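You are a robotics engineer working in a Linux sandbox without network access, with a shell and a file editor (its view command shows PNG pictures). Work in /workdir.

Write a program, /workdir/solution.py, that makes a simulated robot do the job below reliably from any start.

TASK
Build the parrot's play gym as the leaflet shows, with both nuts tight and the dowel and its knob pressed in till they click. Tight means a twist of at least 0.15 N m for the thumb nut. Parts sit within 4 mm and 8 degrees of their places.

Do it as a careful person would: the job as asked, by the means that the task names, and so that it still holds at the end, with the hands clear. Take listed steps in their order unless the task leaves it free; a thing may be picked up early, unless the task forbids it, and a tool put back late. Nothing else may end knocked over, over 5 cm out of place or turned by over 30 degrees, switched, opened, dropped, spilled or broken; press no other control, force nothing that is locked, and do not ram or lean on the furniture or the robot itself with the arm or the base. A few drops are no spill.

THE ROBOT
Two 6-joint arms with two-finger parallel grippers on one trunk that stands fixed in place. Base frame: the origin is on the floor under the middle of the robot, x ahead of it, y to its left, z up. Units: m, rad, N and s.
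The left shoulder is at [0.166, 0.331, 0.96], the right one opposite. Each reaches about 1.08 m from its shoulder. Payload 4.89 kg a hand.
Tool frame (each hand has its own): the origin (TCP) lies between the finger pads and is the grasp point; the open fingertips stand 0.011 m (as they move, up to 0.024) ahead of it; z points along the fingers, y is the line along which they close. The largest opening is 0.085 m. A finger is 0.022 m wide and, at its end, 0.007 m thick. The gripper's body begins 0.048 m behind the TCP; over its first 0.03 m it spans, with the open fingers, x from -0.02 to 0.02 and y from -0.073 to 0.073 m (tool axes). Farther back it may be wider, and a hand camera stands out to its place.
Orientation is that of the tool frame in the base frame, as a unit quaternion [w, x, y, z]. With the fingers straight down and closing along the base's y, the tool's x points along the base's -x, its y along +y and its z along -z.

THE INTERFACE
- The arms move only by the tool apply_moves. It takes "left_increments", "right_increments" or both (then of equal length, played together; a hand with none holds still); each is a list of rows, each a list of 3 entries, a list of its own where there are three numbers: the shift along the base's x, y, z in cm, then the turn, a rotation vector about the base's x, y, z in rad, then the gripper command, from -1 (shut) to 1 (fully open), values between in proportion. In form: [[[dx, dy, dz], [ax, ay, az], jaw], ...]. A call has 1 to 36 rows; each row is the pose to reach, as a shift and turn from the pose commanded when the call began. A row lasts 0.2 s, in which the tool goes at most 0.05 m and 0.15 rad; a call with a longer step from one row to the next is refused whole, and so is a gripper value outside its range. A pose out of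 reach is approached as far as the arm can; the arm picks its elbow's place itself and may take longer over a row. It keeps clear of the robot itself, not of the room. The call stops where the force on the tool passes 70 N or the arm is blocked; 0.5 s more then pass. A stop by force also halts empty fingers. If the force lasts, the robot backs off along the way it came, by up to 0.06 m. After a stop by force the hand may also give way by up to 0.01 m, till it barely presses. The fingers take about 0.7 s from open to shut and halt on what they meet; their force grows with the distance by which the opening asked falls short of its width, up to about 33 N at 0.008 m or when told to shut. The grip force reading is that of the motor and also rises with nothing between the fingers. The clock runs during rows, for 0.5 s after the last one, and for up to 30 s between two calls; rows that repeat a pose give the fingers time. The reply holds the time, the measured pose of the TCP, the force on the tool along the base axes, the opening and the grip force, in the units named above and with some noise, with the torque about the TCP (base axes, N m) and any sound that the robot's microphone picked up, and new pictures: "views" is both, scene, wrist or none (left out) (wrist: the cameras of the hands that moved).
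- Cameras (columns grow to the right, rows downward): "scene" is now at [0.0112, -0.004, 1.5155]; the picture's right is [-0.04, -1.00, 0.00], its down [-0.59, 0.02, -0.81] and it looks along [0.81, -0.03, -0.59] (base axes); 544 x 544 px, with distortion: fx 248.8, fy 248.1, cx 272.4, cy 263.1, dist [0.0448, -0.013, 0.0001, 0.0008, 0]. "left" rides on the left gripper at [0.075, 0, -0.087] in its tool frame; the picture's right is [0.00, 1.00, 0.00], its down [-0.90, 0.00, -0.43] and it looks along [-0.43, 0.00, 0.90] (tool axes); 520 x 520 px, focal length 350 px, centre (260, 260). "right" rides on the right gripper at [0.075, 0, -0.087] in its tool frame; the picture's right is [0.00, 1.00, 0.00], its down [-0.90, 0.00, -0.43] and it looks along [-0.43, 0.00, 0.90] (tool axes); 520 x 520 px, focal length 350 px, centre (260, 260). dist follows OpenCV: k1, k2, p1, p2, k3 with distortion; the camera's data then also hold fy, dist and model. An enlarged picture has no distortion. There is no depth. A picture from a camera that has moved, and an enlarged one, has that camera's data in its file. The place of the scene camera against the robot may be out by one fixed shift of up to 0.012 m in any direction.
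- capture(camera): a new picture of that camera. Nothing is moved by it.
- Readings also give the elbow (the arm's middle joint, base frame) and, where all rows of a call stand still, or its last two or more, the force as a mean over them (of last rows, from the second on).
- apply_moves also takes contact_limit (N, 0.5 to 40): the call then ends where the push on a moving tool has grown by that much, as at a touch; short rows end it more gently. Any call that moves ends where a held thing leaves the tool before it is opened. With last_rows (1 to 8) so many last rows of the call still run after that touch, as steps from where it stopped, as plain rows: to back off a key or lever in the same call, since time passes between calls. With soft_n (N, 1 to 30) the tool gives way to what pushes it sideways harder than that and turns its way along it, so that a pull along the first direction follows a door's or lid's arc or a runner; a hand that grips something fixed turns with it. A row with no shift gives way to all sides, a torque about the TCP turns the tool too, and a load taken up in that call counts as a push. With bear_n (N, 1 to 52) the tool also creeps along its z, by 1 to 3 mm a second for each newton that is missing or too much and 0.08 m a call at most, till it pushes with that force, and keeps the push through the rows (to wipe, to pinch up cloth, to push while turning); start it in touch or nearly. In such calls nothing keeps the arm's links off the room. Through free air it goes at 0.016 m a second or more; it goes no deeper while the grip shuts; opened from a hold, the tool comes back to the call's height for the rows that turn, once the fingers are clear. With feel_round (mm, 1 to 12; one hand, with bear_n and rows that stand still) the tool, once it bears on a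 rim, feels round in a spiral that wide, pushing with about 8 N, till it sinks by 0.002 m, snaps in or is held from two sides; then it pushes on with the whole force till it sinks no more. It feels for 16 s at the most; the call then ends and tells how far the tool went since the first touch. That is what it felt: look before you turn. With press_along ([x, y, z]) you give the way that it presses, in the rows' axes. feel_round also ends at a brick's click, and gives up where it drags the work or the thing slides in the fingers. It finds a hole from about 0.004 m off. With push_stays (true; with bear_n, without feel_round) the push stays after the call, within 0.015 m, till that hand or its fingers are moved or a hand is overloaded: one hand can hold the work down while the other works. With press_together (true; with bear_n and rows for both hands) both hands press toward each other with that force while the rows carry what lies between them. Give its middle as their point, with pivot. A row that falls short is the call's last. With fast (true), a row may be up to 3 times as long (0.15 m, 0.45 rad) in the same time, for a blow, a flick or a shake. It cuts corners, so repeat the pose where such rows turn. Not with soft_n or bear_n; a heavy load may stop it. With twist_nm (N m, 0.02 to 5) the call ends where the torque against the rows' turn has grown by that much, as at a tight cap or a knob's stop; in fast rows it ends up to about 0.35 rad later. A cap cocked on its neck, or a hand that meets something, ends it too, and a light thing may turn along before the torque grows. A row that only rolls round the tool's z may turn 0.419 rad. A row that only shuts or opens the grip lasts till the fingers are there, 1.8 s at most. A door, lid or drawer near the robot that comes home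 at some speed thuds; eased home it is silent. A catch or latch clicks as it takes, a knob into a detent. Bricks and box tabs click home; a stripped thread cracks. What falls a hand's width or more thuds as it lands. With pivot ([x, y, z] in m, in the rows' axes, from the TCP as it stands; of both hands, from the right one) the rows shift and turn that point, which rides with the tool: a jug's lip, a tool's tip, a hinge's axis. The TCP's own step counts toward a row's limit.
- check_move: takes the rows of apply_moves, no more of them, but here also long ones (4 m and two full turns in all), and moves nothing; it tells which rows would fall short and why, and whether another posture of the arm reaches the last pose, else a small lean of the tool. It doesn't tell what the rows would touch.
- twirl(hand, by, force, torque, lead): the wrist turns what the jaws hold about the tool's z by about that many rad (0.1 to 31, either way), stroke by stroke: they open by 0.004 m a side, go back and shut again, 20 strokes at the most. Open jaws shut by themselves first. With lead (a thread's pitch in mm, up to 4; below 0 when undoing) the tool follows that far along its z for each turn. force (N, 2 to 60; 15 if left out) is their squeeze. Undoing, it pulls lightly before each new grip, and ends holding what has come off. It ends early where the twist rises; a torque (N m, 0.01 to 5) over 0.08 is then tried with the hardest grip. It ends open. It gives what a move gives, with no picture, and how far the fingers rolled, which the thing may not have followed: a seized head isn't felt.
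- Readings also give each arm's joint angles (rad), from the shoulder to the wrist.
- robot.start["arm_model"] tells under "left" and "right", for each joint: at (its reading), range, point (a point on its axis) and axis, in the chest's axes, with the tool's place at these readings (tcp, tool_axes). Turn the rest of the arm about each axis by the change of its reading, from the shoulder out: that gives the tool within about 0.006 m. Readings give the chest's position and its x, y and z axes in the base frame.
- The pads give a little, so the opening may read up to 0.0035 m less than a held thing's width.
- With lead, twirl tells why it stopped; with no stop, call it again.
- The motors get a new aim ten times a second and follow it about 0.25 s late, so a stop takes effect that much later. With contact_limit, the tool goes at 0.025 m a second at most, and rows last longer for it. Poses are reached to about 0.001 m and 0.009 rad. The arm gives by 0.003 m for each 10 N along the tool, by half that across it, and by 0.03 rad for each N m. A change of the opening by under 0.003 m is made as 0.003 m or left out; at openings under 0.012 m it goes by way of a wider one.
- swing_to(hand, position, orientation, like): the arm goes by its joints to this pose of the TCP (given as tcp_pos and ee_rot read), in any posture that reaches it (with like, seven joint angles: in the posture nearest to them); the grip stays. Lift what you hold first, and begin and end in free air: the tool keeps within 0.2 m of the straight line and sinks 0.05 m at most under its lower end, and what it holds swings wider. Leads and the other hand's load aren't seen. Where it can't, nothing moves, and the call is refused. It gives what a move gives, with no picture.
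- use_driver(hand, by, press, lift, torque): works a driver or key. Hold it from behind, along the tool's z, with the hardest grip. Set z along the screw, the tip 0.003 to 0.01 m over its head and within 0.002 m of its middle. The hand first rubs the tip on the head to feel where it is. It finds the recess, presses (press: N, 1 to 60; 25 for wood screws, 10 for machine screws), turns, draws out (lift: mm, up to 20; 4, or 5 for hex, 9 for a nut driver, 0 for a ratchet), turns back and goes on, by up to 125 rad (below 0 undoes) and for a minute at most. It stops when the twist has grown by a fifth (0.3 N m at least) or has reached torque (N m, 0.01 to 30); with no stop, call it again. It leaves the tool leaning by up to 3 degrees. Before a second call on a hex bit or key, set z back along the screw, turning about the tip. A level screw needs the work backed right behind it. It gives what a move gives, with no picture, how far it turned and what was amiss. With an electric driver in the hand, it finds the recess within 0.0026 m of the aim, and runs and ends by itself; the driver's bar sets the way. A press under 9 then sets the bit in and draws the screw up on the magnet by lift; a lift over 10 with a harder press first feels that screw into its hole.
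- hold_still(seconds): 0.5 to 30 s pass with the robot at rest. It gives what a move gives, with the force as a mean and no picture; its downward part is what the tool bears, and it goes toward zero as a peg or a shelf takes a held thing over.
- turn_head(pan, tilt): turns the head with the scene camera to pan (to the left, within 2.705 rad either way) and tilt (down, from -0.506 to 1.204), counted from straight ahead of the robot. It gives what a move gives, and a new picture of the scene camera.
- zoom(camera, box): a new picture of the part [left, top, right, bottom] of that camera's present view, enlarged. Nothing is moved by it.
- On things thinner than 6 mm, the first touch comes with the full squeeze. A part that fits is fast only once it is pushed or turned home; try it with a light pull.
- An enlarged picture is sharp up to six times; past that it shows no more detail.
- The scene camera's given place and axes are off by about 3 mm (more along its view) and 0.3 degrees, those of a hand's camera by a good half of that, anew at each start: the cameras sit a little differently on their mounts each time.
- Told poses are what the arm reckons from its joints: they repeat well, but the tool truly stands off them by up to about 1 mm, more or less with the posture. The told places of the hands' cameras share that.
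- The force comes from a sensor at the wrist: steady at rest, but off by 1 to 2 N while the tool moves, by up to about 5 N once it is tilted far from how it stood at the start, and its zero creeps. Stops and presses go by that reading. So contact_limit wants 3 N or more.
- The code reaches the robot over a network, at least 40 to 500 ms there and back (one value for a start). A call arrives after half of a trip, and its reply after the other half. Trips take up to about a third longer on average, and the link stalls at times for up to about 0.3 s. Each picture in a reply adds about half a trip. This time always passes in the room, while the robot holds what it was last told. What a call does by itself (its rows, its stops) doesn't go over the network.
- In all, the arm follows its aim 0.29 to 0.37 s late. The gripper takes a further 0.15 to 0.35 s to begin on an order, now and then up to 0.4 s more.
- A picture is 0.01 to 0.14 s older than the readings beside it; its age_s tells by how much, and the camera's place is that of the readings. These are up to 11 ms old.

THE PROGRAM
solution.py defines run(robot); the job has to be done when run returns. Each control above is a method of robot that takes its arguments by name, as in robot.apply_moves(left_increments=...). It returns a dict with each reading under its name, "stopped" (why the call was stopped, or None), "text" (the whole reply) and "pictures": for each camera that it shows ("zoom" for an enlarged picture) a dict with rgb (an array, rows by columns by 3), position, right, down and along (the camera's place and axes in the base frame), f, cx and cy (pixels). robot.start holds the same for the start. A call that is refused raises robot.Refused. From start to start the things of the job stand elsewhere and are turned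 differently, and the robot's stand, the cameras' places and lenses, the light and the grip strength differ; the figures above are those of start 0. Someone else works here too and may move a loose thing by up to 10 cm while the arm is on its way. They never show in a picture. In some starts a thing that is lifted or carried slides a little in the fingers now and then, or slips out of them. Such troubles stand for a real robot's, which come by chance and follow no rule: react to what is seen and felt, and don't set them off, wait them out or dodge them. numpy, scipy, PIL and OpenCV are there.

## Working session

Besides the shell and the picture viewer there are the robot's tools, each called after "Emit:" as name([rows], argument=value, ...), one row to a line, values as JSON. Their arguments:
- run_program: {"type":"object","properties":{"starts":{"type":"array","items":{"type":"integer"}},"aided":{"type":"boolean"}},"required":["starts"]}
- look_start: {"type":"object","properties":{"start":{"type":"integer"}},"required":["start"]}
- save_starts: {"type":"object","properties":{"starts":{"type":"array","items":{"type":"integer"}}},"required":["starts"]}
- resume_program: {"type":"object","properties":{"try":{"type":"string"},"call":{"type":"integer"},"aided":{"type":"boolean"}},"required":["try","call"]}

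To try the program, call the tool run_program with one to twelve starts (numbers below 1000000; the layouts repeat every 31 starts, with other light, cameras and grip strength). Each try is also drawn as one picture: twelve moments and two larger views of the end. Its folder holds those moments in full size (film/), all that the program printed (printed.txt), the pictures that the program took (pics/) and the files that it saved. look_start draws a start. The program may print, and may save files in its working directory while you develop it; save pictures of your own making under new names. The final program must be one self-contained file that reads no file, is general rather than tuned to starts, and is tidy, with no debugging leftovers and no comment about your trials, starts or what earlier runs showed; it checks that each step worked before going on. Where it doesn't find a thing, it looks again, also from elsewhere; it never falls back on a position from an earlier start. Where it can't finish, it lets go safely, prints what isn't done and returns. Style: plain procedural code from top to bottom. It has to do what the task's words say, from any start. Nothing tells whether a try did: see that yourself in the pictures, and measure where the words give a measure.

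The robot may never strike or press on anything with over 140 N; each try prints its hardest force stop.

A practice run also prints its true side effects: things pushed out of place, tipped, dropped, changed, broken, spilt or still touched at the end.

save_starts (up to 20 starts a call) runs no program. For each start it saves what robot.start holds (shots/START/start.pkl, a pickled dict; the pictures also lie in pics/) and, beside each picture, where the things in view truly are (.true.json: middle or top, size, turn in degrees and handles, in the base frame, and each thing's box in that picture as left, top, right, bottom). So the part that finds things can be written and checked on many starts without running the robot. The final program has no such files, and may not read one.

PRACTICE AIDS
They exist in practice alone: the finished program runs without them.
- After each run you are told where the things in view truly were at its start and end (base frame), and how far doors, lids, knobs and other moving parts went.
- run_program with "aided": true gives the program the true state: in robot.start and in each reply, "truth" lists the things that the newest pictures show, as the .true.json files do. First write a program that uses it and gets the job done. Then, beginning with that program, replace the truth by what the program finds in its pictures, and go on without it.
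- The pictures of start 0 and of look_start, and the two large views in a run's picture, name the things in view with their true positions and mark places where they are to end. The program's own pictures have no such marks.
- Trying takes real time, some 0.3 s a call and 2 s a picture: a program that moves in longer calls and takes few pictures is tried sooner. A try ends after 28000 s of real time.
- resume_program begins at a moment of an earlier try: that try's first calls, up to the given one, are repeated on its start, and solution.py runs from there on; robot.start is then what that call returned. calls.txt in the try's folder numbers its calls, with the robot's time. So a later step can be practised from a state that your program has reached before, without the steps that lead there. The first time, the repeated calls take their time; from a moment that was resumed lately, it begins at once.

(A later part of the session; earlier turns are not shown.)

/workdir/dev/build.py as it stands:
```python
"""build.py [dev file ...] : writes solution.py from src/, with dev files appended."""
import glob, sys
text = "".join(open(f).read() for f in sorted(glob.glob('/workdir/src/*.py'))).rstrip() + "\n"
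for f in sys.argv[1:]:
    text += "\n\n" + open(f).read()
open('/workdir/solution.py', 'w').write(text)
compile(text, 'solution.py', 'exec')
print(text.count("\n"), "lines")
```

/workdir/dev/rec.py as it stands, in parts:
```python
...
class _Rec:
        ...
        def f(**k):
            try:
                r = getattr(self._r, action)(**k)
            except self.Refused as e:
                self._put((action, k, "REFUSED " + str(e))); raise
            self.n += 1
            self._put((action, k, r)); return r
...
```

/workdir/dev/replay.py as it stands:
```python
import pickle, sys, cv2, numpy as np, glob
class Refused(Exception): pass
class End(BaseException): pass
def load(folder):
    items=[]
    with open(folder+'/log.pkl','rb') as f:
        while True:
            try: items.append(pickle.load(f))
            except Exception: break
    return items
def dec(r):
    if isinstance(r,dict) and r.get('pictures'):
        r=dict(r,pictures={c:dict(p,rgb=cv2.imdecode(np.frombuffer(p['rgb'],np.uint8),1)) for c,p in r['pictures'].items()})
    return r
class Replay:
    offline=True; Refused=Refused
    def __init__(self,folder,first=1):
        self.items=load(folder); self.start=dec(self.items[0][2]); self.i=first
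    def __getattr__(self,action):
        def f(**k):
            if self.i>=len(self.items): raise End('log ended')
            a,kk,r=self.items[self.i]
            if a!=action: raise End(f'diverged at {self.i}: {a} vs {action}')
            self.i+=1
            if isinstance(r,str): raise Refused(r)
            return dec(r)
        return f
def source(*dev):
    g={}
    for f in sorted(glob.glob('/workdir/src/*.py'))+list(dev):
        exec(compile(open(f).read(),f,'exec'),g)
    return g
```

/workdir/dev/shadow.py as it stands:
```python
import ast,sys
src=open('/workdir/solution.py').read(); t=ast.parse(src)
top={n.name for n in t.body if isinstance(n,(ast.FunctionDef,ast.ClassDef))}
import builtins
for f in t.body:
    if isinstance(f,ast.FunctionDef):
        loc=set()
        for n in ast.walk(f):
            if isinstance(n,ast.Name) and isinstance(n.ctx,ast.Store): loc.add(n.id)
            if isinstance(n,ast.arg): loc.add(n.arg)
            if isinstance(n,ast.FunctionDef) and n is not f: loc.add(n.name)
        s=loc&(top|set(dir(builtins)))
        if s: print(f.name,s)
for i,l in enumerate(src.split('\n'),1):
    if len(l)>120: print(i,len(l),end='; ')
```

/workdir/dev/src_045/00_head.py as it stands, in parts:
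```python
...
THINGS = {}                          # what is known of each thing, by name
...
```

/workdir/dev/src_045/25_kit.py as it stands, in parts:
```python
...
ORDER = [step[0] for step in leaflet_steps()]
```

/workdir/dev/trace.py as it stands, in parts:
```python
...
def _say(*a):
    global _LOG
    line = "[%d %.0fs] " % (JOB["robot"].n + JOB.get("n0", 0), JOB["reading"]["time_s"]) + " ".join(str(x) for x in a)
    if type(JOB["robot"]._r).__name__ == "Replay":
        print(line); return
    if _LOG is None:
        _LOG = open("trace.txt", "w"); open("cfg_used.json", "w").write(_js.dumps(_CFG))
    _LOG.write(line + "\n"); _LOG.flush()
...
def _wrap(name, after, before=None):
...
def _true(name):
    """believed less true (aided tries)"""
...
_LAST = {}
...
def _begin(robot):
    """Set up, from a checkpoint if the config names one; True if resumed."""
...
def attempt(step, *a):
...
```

```bash
cd /workdir; ls runs/045_start90/ck; tail -40 runs/045_start90/trace.txt; cat dev/q3.py; cat dev/endcheck.py; cat dev/endpic.py
```

```text
151.pkl
261.pkl
286.pkl
321.pkl
33.pkl
355.pkl
376.pkl
395.pkl
431.pkl
459.pkl
489.pkl
509.pkl
53.pkl
540.pkl
561.pkl
582.pkl
622.pkl
644.pkl
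72.pkl
90.pkl
[591 1654s]  in hand 0.84 0.26 d(0.7 -1.0 0.0 | -0.0 -0.0 -0.0) true?
[591 1654s]  mate dowel d(-0.1 0.0 0.0 | 0.0 -0.1 -0.0) lean 2.28
[593 1657s]  in hand 0.86 0.80 d(0.3 -0.2 0.0 | -0.0 0.0 -0.0) true?
[593 1657s]  mate dowel d(-0.0 0.0 0.0 | -0.1 -0.0 0.0) lean 2.23
[594 1662s]  threaded True calls 1 F[-0.5 -1.3 -1.9] T[ 0.29 -0.16  0.02] o23.1 short 2.9 of 14.0
[595 1664s]  lower short 1.0 dF [ 0.  -0.8  2. ] stopped
[603 1687s]   text: heard: snap
[603 1687s]  bear 25 {} d(1.2 0.1 -1.5 | -0.1 -0.8 -0.0) F[-1.4  0.4 24.3] T[ 0.05 -0.08  0.09] o0.0 
[604 1689s]  bear 6 {} d(-0.8 0.5 0.1 | 0.1 0.7 0.0) F[-0.7  0.   5.9] T[ 0.04 -0.09  0.08] o0.0 
[609 1698s]  sight green knob True d(-1.0 0.6 0.0 | 0.0 0.0 0.0) true?
[609 1698s]  top off green knob [-1.5 -4.3 -0. ]
[618 1720s]  sight green knob True d(-0.1 -1.2 0.0 | 0.0 0.0 0.0) true?
[618 1720s]  top off green knob [-0.1 -1.2 -0. ]
[622 1728s]  stock
[622 1728s] == checkpoint back cup
[622 1728s] plan back cup left c3.5 t30 a-47 undr s0.756 -> t30 a-130 undr s0.795  grip [ -7. -11.  44.] (3s)
[625 1740s]  sight back cup True d(-0.5 0.9 0.0 | 0.0 0.0 0.0) ERR(-271.7 154.4 -0.2 t0)
[629 1748s]  take True F[0.2 0.2 0. ] T[-0.04  0.09 -0.01] o48.4
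[632 1786s]  in hand 0.75 0.69 d(-0.8 0.0 0.1 | -0.0 0.0 0.0) ERR(-167.3 585.5 52.4 t0)
[632 1786s]  base True d(0.3 1.1 0.0 | 0.0 0.0 -0.0) ERR(1.3 -0.2 0.3 t0)
[634 1788s]  in hand 0.88 0.81 d(-0.3 0.1 0.1 | -0.0 0.0 -0.0) ERR(-156.9 583.6 32.3 t0)
[635 1792s]  lower short 7.5 dF [-0.9  0.1 -0.3] stopped
[636 1794s]  bear 10 {} d(-1.0 0.1 -7.3 | -0.0 0.2 -0.2) F[-6.8  0.2  6.3] T[ 0.06  0.16 -0.04] o48.4 short 0.2
[640 1799s]  inspect back cup True 0.88 (rival 0.43) d(0.3 -0.2 0.2 | -0.4 -0.2 -0.0) ERR(-157.1 584.2 15.8 t0)
[644 1808s]  stock
[644 1808s] == checkpoint front cup
[644 1808s] plan front cup right c3.6 t20 a-15 undr s0.765 -> t20 a30 undr s0.600 STAGE(675.0 75.0 739.8 y0.0 l0.0) grip [-1. -1. 39.] (2s)
[647 1819s]  sight front cup True d(-1.9 0.4 0.0 | 0.0 0.0 0.0) ERR(1.3 -0.6 -0.2 t0)
[651 1828s]  take True F[ 0.5 -2.1 -2.3] T[ 0.28 -0.02  0.05] o49.1
[654 1842s]  in hand 0.66 0.60 d(1.6 -0.7 0.1 | 0.0 -0.0 0.0) ERR(1.9 0.3 -1.1 t0)
[656 1845s]  in hand 0.76 0.70 d(0.1 -0.1 0.0 | 0.0 -0.0 0.0) ERR(2.3 0.2 -0.7 t0)
[657 1848s]  lower short -0.1 dF [1.2 0.  1.4] stopped
[659 1852s] plan front cup left c1.8 t10 a-15 undr s0.559 -> t10 a20 undr s0.774  grip [-4. -3. 46.] (0s)
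[662 1861s]  sight front cup True d(-0.9 -0.4 0.0 | 0.0 0.0 0.0) ERR(1.1 -0.4 -0.2 t0)
[666 1870s]  take True F[-0.8  0.  -0.4] T[-0.07 -0.09  0.04] o49.1
[669 1886s]  in hand 0.87 0.84 d(-0.2 -0.0 0.0 | 0.0 -0.0 0.0) ERR(0.9 0.3 -0.5 t0)
[671 1889s]  in hand 0.88 0.84 d(-0.0 -0.0 0.0 | 0.0 -0.0 -0.0) ERR(1.1 0.3 -0.6 t0)
[672 1893s]  lower short -0.1 dF [0.  0.4 1.3] stopped
[675 1896s]  inspect front cup True 0.91 (rival 0.49) d(-0.2 -0.1 0.2 | -0.1 -0.0 -0.0) ERR(0.3 0.5 -0.2 t0)
[679 1903s]  stock
from x import *
import os
n=0
for run in sys.argv[1:]:
    if not os.path.exists(run+'/log.pkl') or not os.path.exists(run+'/printed.txt') or 'is built' not in open(run+'/printed.txt').read(): continue
    try: it=load(run)
    except Exception: continue
    last={}
    for a,k,r in it[-150:]:
        if isinstance(r,dict) and r.get('truth'):
            t=r['truth']; t=t['things'] if isinstance(t,dict) else t
            last.update({u['name']:u for u in t})
    if 'red chew block' not in last or last['red chew block']['centre'][2]<0.84: continue
    b=last['play gym base']['yaw']; n+=1
    e=[(last[c+' chew block']['yaw']-b+p/2)%p-p/2 for c,p in (('blue',90),('purple',60),('red',90)) if c+' chew block' in last]
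    if max(map(abs,e))>3.5: print(run,np.round(e))
print(n,'runs')
"""endcheck.py run... : where the parts truly end, against their seats on the true base (aided runs)"""
import sys; sys.path.insert(0,'dev')
from replay import *
g=source(); globals().update(g)
NM={'post':'perch post','perch':'long perch','side':'ladder side','cup':'feed cup'}
for run in sys.argv[1:]:
    last={}
    it=load(run)
    tr=[r['truth'] for a,k,r in it if isinstance(r,dict) and r.get('truth')][-3:]
    del it
    things=[u for t in tr[::-1] for u in (t['things'] if isinstance(t,dict) else t)]
    b=next(u for u in things if 'base' in u['name']); 
    posts=[u for u in things if u['name']=='perch post']; sides=[u for u in things if u['name']=='ladder side']
    B=pose([*b['centre'][:2],0.74])@spin(Z,b['yaw']+90); out=[]
    for name,kind_name,colour,seat,mates,entry in leaflet_steps():
        m=apply(B@pose((seat+BASE_TOP*Z)*MM),shapes()[kind_name]['middle'])
        c=[u for u in things if u['name']==NM.get(kind_name) or kind_name in('rung','block','wheel','hexagon') and colour in u['name'] and ('rung' in u['name'])==(kind_name=='rung')]
        if not c: continue
        u=min(c,key=lambda u:np.linalg.norm(m-u['centre'])); d=(np.array(u['centre'])-m)*1000
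        if np.linalg.norm(d)<30: out.append((np.linalg.norm(d),name,d.round(1),u['tilt']))
    print(run[5:],len(out),*['%s %.1f %s t%d;'%(n,e,d,t) for e,n,d,t in sorted(out,key=lambda o:-o[0])[:3]])
"""endpic.py run... : the gym in each run's last enlarged scene picture, and the last hand pictures"""
import sys,glob,json,cv2,numpy as np
rows=[]
for d in sys.argv[1:]:
    z=sorted(glob.glob(d+'/pics/*_zoom.png'),key=lambda f:int(f.split('/')[-1].split('_')[0]))
    im=cv2.imread(z[-2]); j=json.load(open(z[-2][:-4]+'.json'))
    R=np.array([j['right'],j['down'],j['along']]); p=R@(np.array([0.88,0.05,0.84])-j['position'])
    u,v=int(j['cx']+j['f']*p[0]/p[2]),int(j['cy']+j['f']*p[1]/p[2])
    c=cv2.getRectSubPix(im,(400,330),(u,v))
    hand=cv2.imread(z[-4])
    t=np.hstack([cv2.resize(c,(485,400),interpolation=cv2.INTER_CUBIC),cv2.resize(hand[::-1,::-1],(400,400))])
    cv2.putText(t,d.split('/')[-1],(5,20),0,0.6,(0,0,255),2); rows.append(t)
if len(rows)%2: rows.append(0*rows[0])
cv2.imwrite('dev/a.png',np.vstack([np.hstack(rows[i:i+2]) for i in range(0,len(rows),2)]))
```

```bash
cd /workdir; cat > dev/t_square.py <<'EOF'
_wrap("nudge", lambda r, s, name, *a: _say(" nudged", name, _true(name)))
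_wrap("square_up", lambda r, s, name: _say(" squared", name, r, ["%.2f" % f[1] for f in _LAST["fits"]]))
def run(robot):
    try:
        _begin(robot)
        if attempt(square_up, "red block"):
            attempt(true_up, "green knob")
        attempt(take_stock, True)
        print([n for n in ORDER if not THINGS[n]["done"]])
    except Exception:
        print(_tb.format_exc()[-900:])
EOF
echo '{"load": "/workdir/runs/045_start90/ck/622.pkl"}' > dev/cfg.json; python dev/build.py dev/rec.py dev/trace.py dev/t_steps.py dev/t_square.py; grep -n "red block\|red chew" src/*.py | head; sed -n 615,626p runs/045_start90/calls.txt | cut -c1-150; grep -n "def let_go" -A32 src/80_handling.py
```

```text
2956 lines
615 1713.1 s apply_moves
616 1714.8 s apply_moves
617 1720.3 s apply_moves
618 1720.4 s zoom
619 1727.8 s apply_moves
620 1727.9 s zoom
621 1728.1 s zoom
622 1728.3 s zoom
623 1738.5 s apply_moves
624 1739.8 s apply_moves
625 1740.0 s capture
626 1741.9 s apply_moves
85:def let_go(hand, name):
86-    """Open the fingers and draw the hand away from the part."""
87-    thing = THINGS[name]
88-    thing.update(hand=None, last=thing["T"])
89-    opening = thing["width"] + FINGER_GAP
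90-    set_jaw(hand, opening)
91-    away = way_out(hand, tool(hand), opening, [(thing["shape"], thing["T"], 0.0)], solids([name]))[0]
92-    go_straight(hand, shifted(tool(hand), -0.05 * tool(hand)[:3, 2]) if away is None else away, 0.012)
93-
94-
95-def lay_down(name, T):
96-    """Put the held part down at a resting pose."""
97-    thing, hand = THINGS[name], THINGS[name]["hand"]
98-
99-    def goal(height):
100-        return shifted(T, Z * height)
101-
102-    line_up(hand, name, goal, HOVER, False)
103-    lower(hand, name, goal, HOVER, 0.0, 3.5)
104-    let_go(hand, name)
105-    thing["T"] = T
106-
107-
108-def regard_as(name, plan):
109-    """Of the held part's like turns, go by the one that the plan has chosen."""
110-    THINGS[name]["in_hand"] = inverse(plan["leave"]) @ plan["target"]["T"]
111-    check_hold(plan["hand"])
112-
113-
114-def put_aside(name):
115-    """Lay the held part down wherever its grip allows; False if that is nowhere."""
116-    plan = plan_shift(name)
117-    if plan:
```

Emit:
resume_program(try="045_start90", call=622, aided=true)

```text
start 90: the program ran to its end; ended at 1792 s after 26 calls; force stops 0; side effects: none; picture: runs/046_start90/film.png
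truly, at the start (base frame, m): play gym base middle [0.833, 0.012, 0.752], turned 80.0 degrees; perch post middle [0.865, 0.378, 0.841], turned -90.0 degrees; perch post middle [0.94, 0.378, 0.841], turned -90.0 degrees; long perch middle [0.652, -0.073, 0.749], turned -90.0 degrees; ladder side middle [0.9, 0.322, 0.814], turned -90.0 degrees; ladder side middle [0.9, 0.268, 0.814], turned -90.0 degrees; red rung middle [0.751, 0.27, 0.749], turned 91.0 degrees; yellow rung middle [0.726, 0.491, 0.749], turned 169.0 degrees; green rung middle [0.931, 0.482, 0.749], turned 3.0 degrees; blue rung middle [0.739, 0.412, 0.749], turned -1.0 degrees; blue chew block middle [0.736, -0.447, 0.749], turned 37.0 degrees; orange chew wheel middle [0.83, -0.43, 0.748], turned 139.0 degrees; purple chew block middle [0.744, -0.367, 0.749], turned -167.0 degrees; yellow chew wheel middle [0.724, -0.216, 0.748], turned -147.0 degrees; red chew block middle [0.871, -0.248, 0.749], turned -77.0 degrees; feed cup middle [1.007, -0.454, 0.758], turned -141.0 degrees
truly, at the end (base frame, m): play gym base middle [0.833, 0.013, 0.752], turned 80.0 degrees; perch post middle [0.79, 0.158, 0.845], turned -101.0 degrees; perch post middle [0.743, -0.109, 0.845], turned -101.0 degrees; long perch middle [0.766, 0.025, 0.924], turned -100.0 degrees; ladder side middle [0.853, -0.033, 0.817], turned 80.0 degrees; ladder side middle [0.841, -0.099, 0.817], turned 80.0 degrees; red rung middle [0.894, -0.076, 0.798], turned -100.0 degrees; yellow rung middle [0.863, -0.069, 0.824], turned 80.0 degrees; green rung middle [0.831, -0.062, 0.85], turned -101.0 degrees; blue rung middle [0.799, -0.059, 0.876], turned 80.0 degrees; purple chew block middle [0.88, 0.042, 0.814], turned -99.0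 degrees; feed cup middle [1.007, -0.454, 0.758], turned -141.0 degrees; feed cup middle [0.734, -0.299, 0.758], turned -180.0 degrees; thumb nut middle [0.743, -0.109, 0.941], turned -72.0 degrees; thumb nut middle [0.79, 0.158, 0.941], turned 20.0 degrees; toy dowel middle [0.879, 0.042, 0.817], turned -175.0 degrees
['back cup', 'front cup']
```

```bash
cd /workdir; cat runs/046_start90/trace.txt; ls runs/046_start90/pics
```

```text
[631 1752s]  nudged red block ERR(2.1 2.0 0.3 t2)
[633 1758s]  squared red block True ['0.17', '0.27', '0.29', '0.26', '0.36', '0.94', '0.94', '0.94', '0.94', '0.38', '0.25', '0.22', '0.25', '0.20', '0.11']
[635 1761s]  sight green knob True d(-1.7 -1.5 0.0 | 0.0 0.0 0.0) true?
[635 1761s]  top off green knob [-1.8 -2.7 -0. ]
[642 1778s]  nudged green knob true?
[644 1784s]  sight green knob True d(-0.2 -1.7 0.0 | 0.0 0.0 0.0) true?
[644 1784s]  top off green knob [-0.2 -1.7 -0. ]
[648 1791s]  stock
682_zoom.json
682_zoom.png
684_zoom.json
684_zoom.png
694_zoom.json
694_zoom.png
696_zoom.json
696_zoom.png
705_zoom.json
705_zoom.png
707_zoom.json
707_zoom.png
708_zoom.json
708_zoom.png
709_zoom.json
709_zoom.png
```

View /workdir/runs/046_start90/film.png

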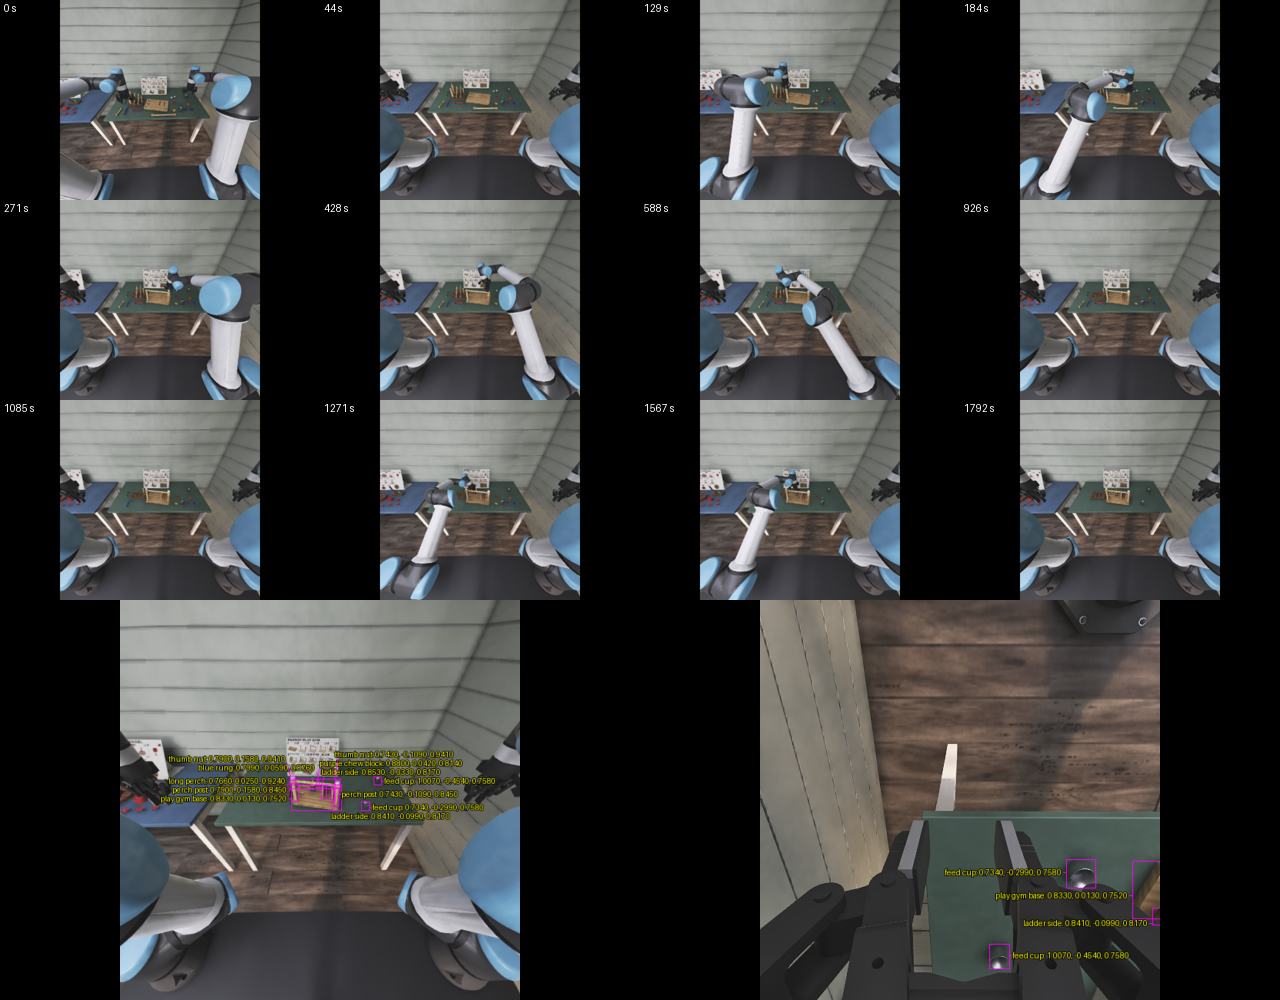

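```bash
cd /workdir; cat > dev/q4.py <<'EOF'
from x import *
it=load(sys.argv[1])
for i,(a,k,r) in enumerate(it):
    if isinstance(r,dict) and r.get('truth'):
        t=r['truth']; t=t['things'] if isinstance(t,dict) else t
        print(i,a,[(u['name'],np.round(u['centre'],4).tolist(),u['yaw'],u['tilt']) for u in t if 'chew block' in u['name'] or 'base' in u['name']])
EOF
OMP_NUM_THREADS=1 python dev/q4.py runs/046_start90; python - <<'EOF'
import cv2,numpy as np
ims=[cv2.resize(cv2.imread('/workdir/runs/046_start90/pics/%d_zoom.png'%n),(500,500)) for n in (682,694,705)]
cv2.imwrite('/workdir/dev/a.png',np.hstack(ims))
EOF
```

```text
0 start [('play gym base', [0.833, 0.013, 0.752], 80.0, 0), ('blue chew block', [0.88, 0.042, 0.78], 172.0, 1), ('purple chew block', [0.88, 0.042, 0.814], -99.0, 1), ('red chew block', [0.88, 0.041, 0.848], 45.0, 1)]
1 apply_moves [('play gym base', [0.833, 0.013, 0.752], 80.0, 0), ('blue chew block', [0.88, 0.042, 0.78], 172.0, 1), ('purple chew block', [0.88, 0.042, 0.814], -99.0, 1), ('red chew block', [0.88, 0.041, 0.848], 45.0, 1)]
2 zoom [('play gym base', [0.833, 0.013, 0.752], 80.0, 0), ('blue chew block', [0.88, 0.042, 0.78], 172.0, 1), ('purple chew block', [0.88, 0.042, 0.814], -99.0, 1), ('red chew block', [0.88, 0.041, 0.848], 45.0, 1)]
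3 apply_moves [('play gym base', [0.833, 0.013, 0.752], 80.0, 0), ('blue chew block', [0.88, 0.042, 0.78], 172.0, 1), ('purple chew block', [0.88, 0.042, 0.814], -99.0, 1), ('red chew block', [0.88, 0.041, 0.848], 45.0, 1)]
4 apply_moves [('play gym base', [0.833, 0.013, 0.752], 80.0, 0), ('blue chew block', [0.88, 0.042, 0.78], 172.0, 1), ('purple chew block', [0.88, 0.042, 0.814], -99.0, 1), ('red chew block', [0.88, 0.041, 0.848], 45.0, 1)]
5 apply_moves [('play gym base', [0.833, 0.013, 0.752], 80.0, 0), ('blue chew block', [0.88, 0.042, 0.78], 172.0, 1), ('purple chew block', [0.88, 0.042, 0.814], -99.0, 1), ('red chew block', [0.88, 0.041, 0.848], 45.0, 1)]
6 apply_moves [('play gym base', [0.833, 0.013, 0.752], 80.0, 0), ('blue chew block', [0.88, 0.042, 0.78], 172.0, 1), ('purple chew block', [0.88, 0.042, 0.814], -99.0, 1), ('red chew block', [0.879, 0.041, 0.848], 45.0, 1)]
7 apply_moves [('play gym base', [0.833, 0.013, 0.752], 80.0, 0), ('blue chew block', [0.88, 0.042, 0.78], 172.0, 2), ('purple chew block', [0.879, 0.042, 0.814], -99.0, 2), ('red chew block', [0.878, 0.04, 0.849], 80.0, 1)]
8 apply_moves [('play gym base', [0.833, 0.013, 0.752], 80.0, 0), ('blue chew block', [0.88, 0.042, 0.78], 172.0, 2), ('purple chew block', [0.879, 0.042, 0.814], -99.0, 2), ('red chew block', [0.878, 0.04, 0.848], 80.0, 2)]
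9 apply_moves [('play gym base', [0.833, 0.013, 0.752], 80.0, 0), ('blue chew block', [0.88, 0.042, 0.78], 172.0, 2), ('purple chew block', [0.879, 0.042, 0.814], -99.0, 2), ('red chew block', [0.878, 0.04, 0.848], 80.0, 2)]
10 apply_moves [('play gym base', [0.833, 0.013, 0.752], 80.0, 0), ('blue chew block', [0.88, 0.042, 0.78], 172.0, 2), ('purple chew block', [0.879, 0.042, 0.814], -99.0, 2), ('red chew block', [0.878, 0.04, 0.848], 80.0, 2)]
11 zoom [('play gym base', [0.833, 0.013, 0.752], 80.0, 0), ('blue chew block', [0.88, 0.042, 0.78], 172.0, 2), ('purple chew block', [0.879, 0.042, 0.814], -99.0, 2), ('red chew block', [0.878, 0.04, 0.848], 80.0, 2)]
12 apply_moves [('play gym base', [0.833, 0.013, 0.752], 80.0, 0), ('blue chew block', [0.88, 0.042, 0.78], 172.0, 2), ('purple chew block', [0.879, 0.042, 0.814], -99.0, 2), ('red chew block', [0.878, 0.04, 0.848], 80.0, 2)]
13 zoom [('play gym base', [0.833, 0.013, 0.752], 80.0, 0), ('blue chew block', [0.88, 0.042, 0.78], 172.0, 2), ('purple chew block', [0.879, 0.042, 0.814], -99.0, 2), ('red chew block', [0.878, 0.04, 0.848], 80.0, 2)]
14 apply_moves [('play gym base', [0.833, 0.013, 0.752], 80.0, 0), ('blue chew block', [0.88, 0.042, 0.78], 172.0, 2), ('purple chew block', [0.879, 0.042, 0.814], -99.0, 2), ('red chew block', [0.878, 0.04, 0.848], 80.0, 2)]
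15 apply_moves [('play gym base', [0.833, 0.013, 0.752], 80.0, 0), ('blue chew block', [0.88, 0.042, 0.78], 172.0, 2), ('purple chew block', [0.879, 0.042, 0.814], -99.0, 2), ('red chew block', [0.878, 0.04, 0.848], 80.0, 2)]
16 apply_moves [('play gym base', [0.833, 0.013, 0.752], 80.0, 0), ('blue chew block', [0.88, 0.042, 0.78], 172.0, 2), ('purple chew block', [0.879, 0.042, 0.814], -99.0, 2), ('red chew block', [0.878, 0.04, 0.848], 80.0, 2)]
17 apply_moves [('play gym base', [0.833, 0.013, 0.752], 80.0, 0), ('blue chew block', [0.88, 0.042, 0.78], 172.0, 2), ('purple chew block', [0.879, 0.041, 0.814], -99.0, 2), ('red chew block', [0.878, 0.039, 0.848], 80.0, 2)]
18 apply_moves [('play gym base', [0.833, 0.013, 0.752], 80.0, 0), ('blue chew block', [0.88, 0.042, 0.78], 172.0, 1), ('purple chew block', [0.88, 0.042, 0.814], -99.0, 1), ('red chew block', [0.879, 0.041, 0.848], 80.0, 1)]
19 apply_moves [('play gym base', [0.833, 0.013, 0.752], 80.0, 0), ('blue chew block', [0.88, 0.042, 0.78], 172.0, 1), ('purple chew block', [0.88, 0.042, 0.814], -99.0, 1), ('red chew block', [0.879, 0.041, 0.848], 80.0, 1)]
20 apply_moves [('play gym base', [0.833, 0.013, 0.752], 80.0, 0), ('blue chew block', [0.88, 0.042, 0.78], 172.0, 1), ('purple chew block', [0.88, 0.042, 0.814], -99.0, 1), ('red chew block', [0.879, 0.041, 0.848], 80.0, 1)]
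21 apply_moves [('play gym base', [0.833, 0.013, 0.752], 80.0, 0), ('blue chew block', [0.88, 0.042, 0.78], 172.0, 1), ('purple chew block', [0.88, 0.042, 0.814], -99.0, 1), ('red chew block', [0.879, 0.041, 0.848], 80.0, 1)]
22 zoom [('play gym base', [0.833, 0.013, 0.752], 80.0, 0), ('blue chew block', [0.88, 0.042, 0.78], 172.0, 1), ('purple chew block', [0.88, 0.042, 0.814], -99.0, 1), ('red chew block', [0.879, 0.041, 0.848], 80.0, 1)]
23 apply_moves [('play gym base', [0.833, 0.013, 0.752], 80.0, 0), ('blue chew block', [0.88, 0.042, 0.78], 172.0, 1), ('purple chew block', [0.88, 0.042, 0.814], -99.0, 1), ('red chew block', [0.879, 0.041, 0.848], 80.0, 1)]
24 zoom [('play gym base', [0.833, 0.013, 0.752], 80.0, 0), ('blue chew block', [0.88, 0.042, 0.78], 172.0, 1), ('purple chew block', [0.88, 0.042, 0.814], -99.0, 1), ('red chew block', [0.879, 0.041, 0.848], 80.0, 1)]
25 zoom [('play gym base', [0.833, 0.013, 0.752], 80.0, 0), ('blue chew block', [0.88, 0.042, 0.78], 172.0, 1), ('purple chew block', [0.88, 0.042, 0.814], -99.0, 1), ('red chew block', [0.879, 0.041, 0.848], 80.0, 1)]
26 zoom [('play gym base', [0.833, 0.013, 0.752], 80.0, 0), ('blue chew block', [0.88, 0.042, 0.78], 172.0, 1), ('purple chew block', [0.88, 0.042, 0.814], -99.0, 1), ('red chew block', [0.879, 0.041, 0.848], 80.0, 1)]
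```

View /workdir/dev/a.png

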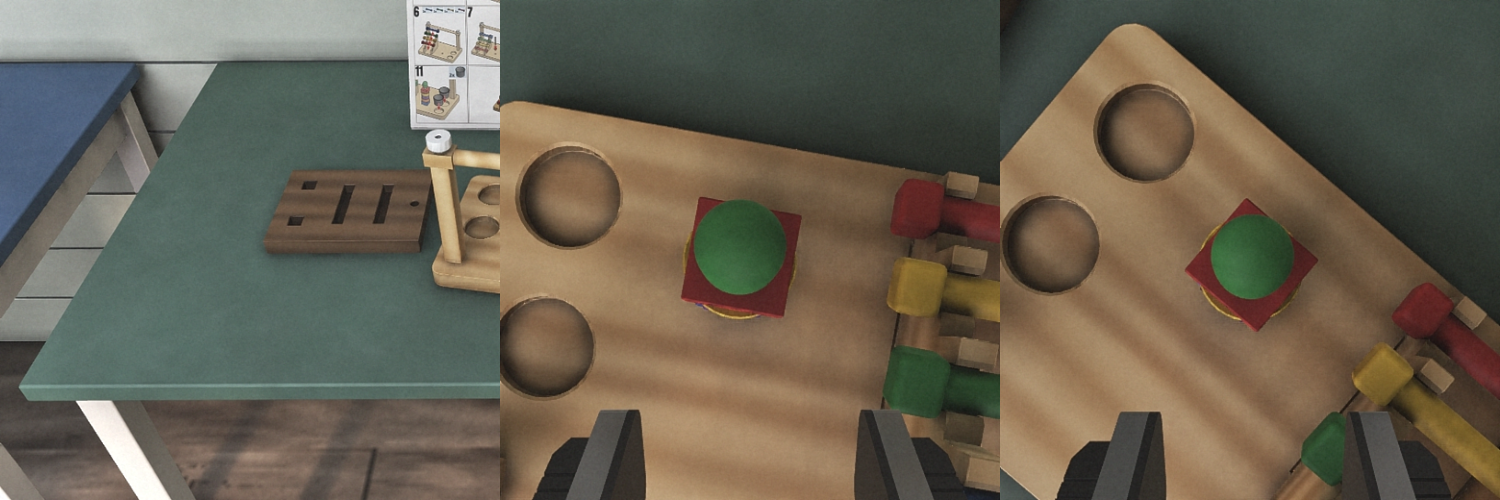

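```bash
cd /workdir; echo '{}' > dev/cfg.json; python dev/build.py; python dev/shadow.py; python dev/unused.py; awk 'length>120' solution.py | wc -l; grep -n "open(\|pickle\|json\|truth\|/workdir" solution.py; cp solution.py dev/plain_047.py; cp -r src dev/src_047; df -h /workdir | tail -1
```

```text
2713 lines
unused {'run'}
long lines []
0
/dev/vda        252G   41G   41G  51% /
```

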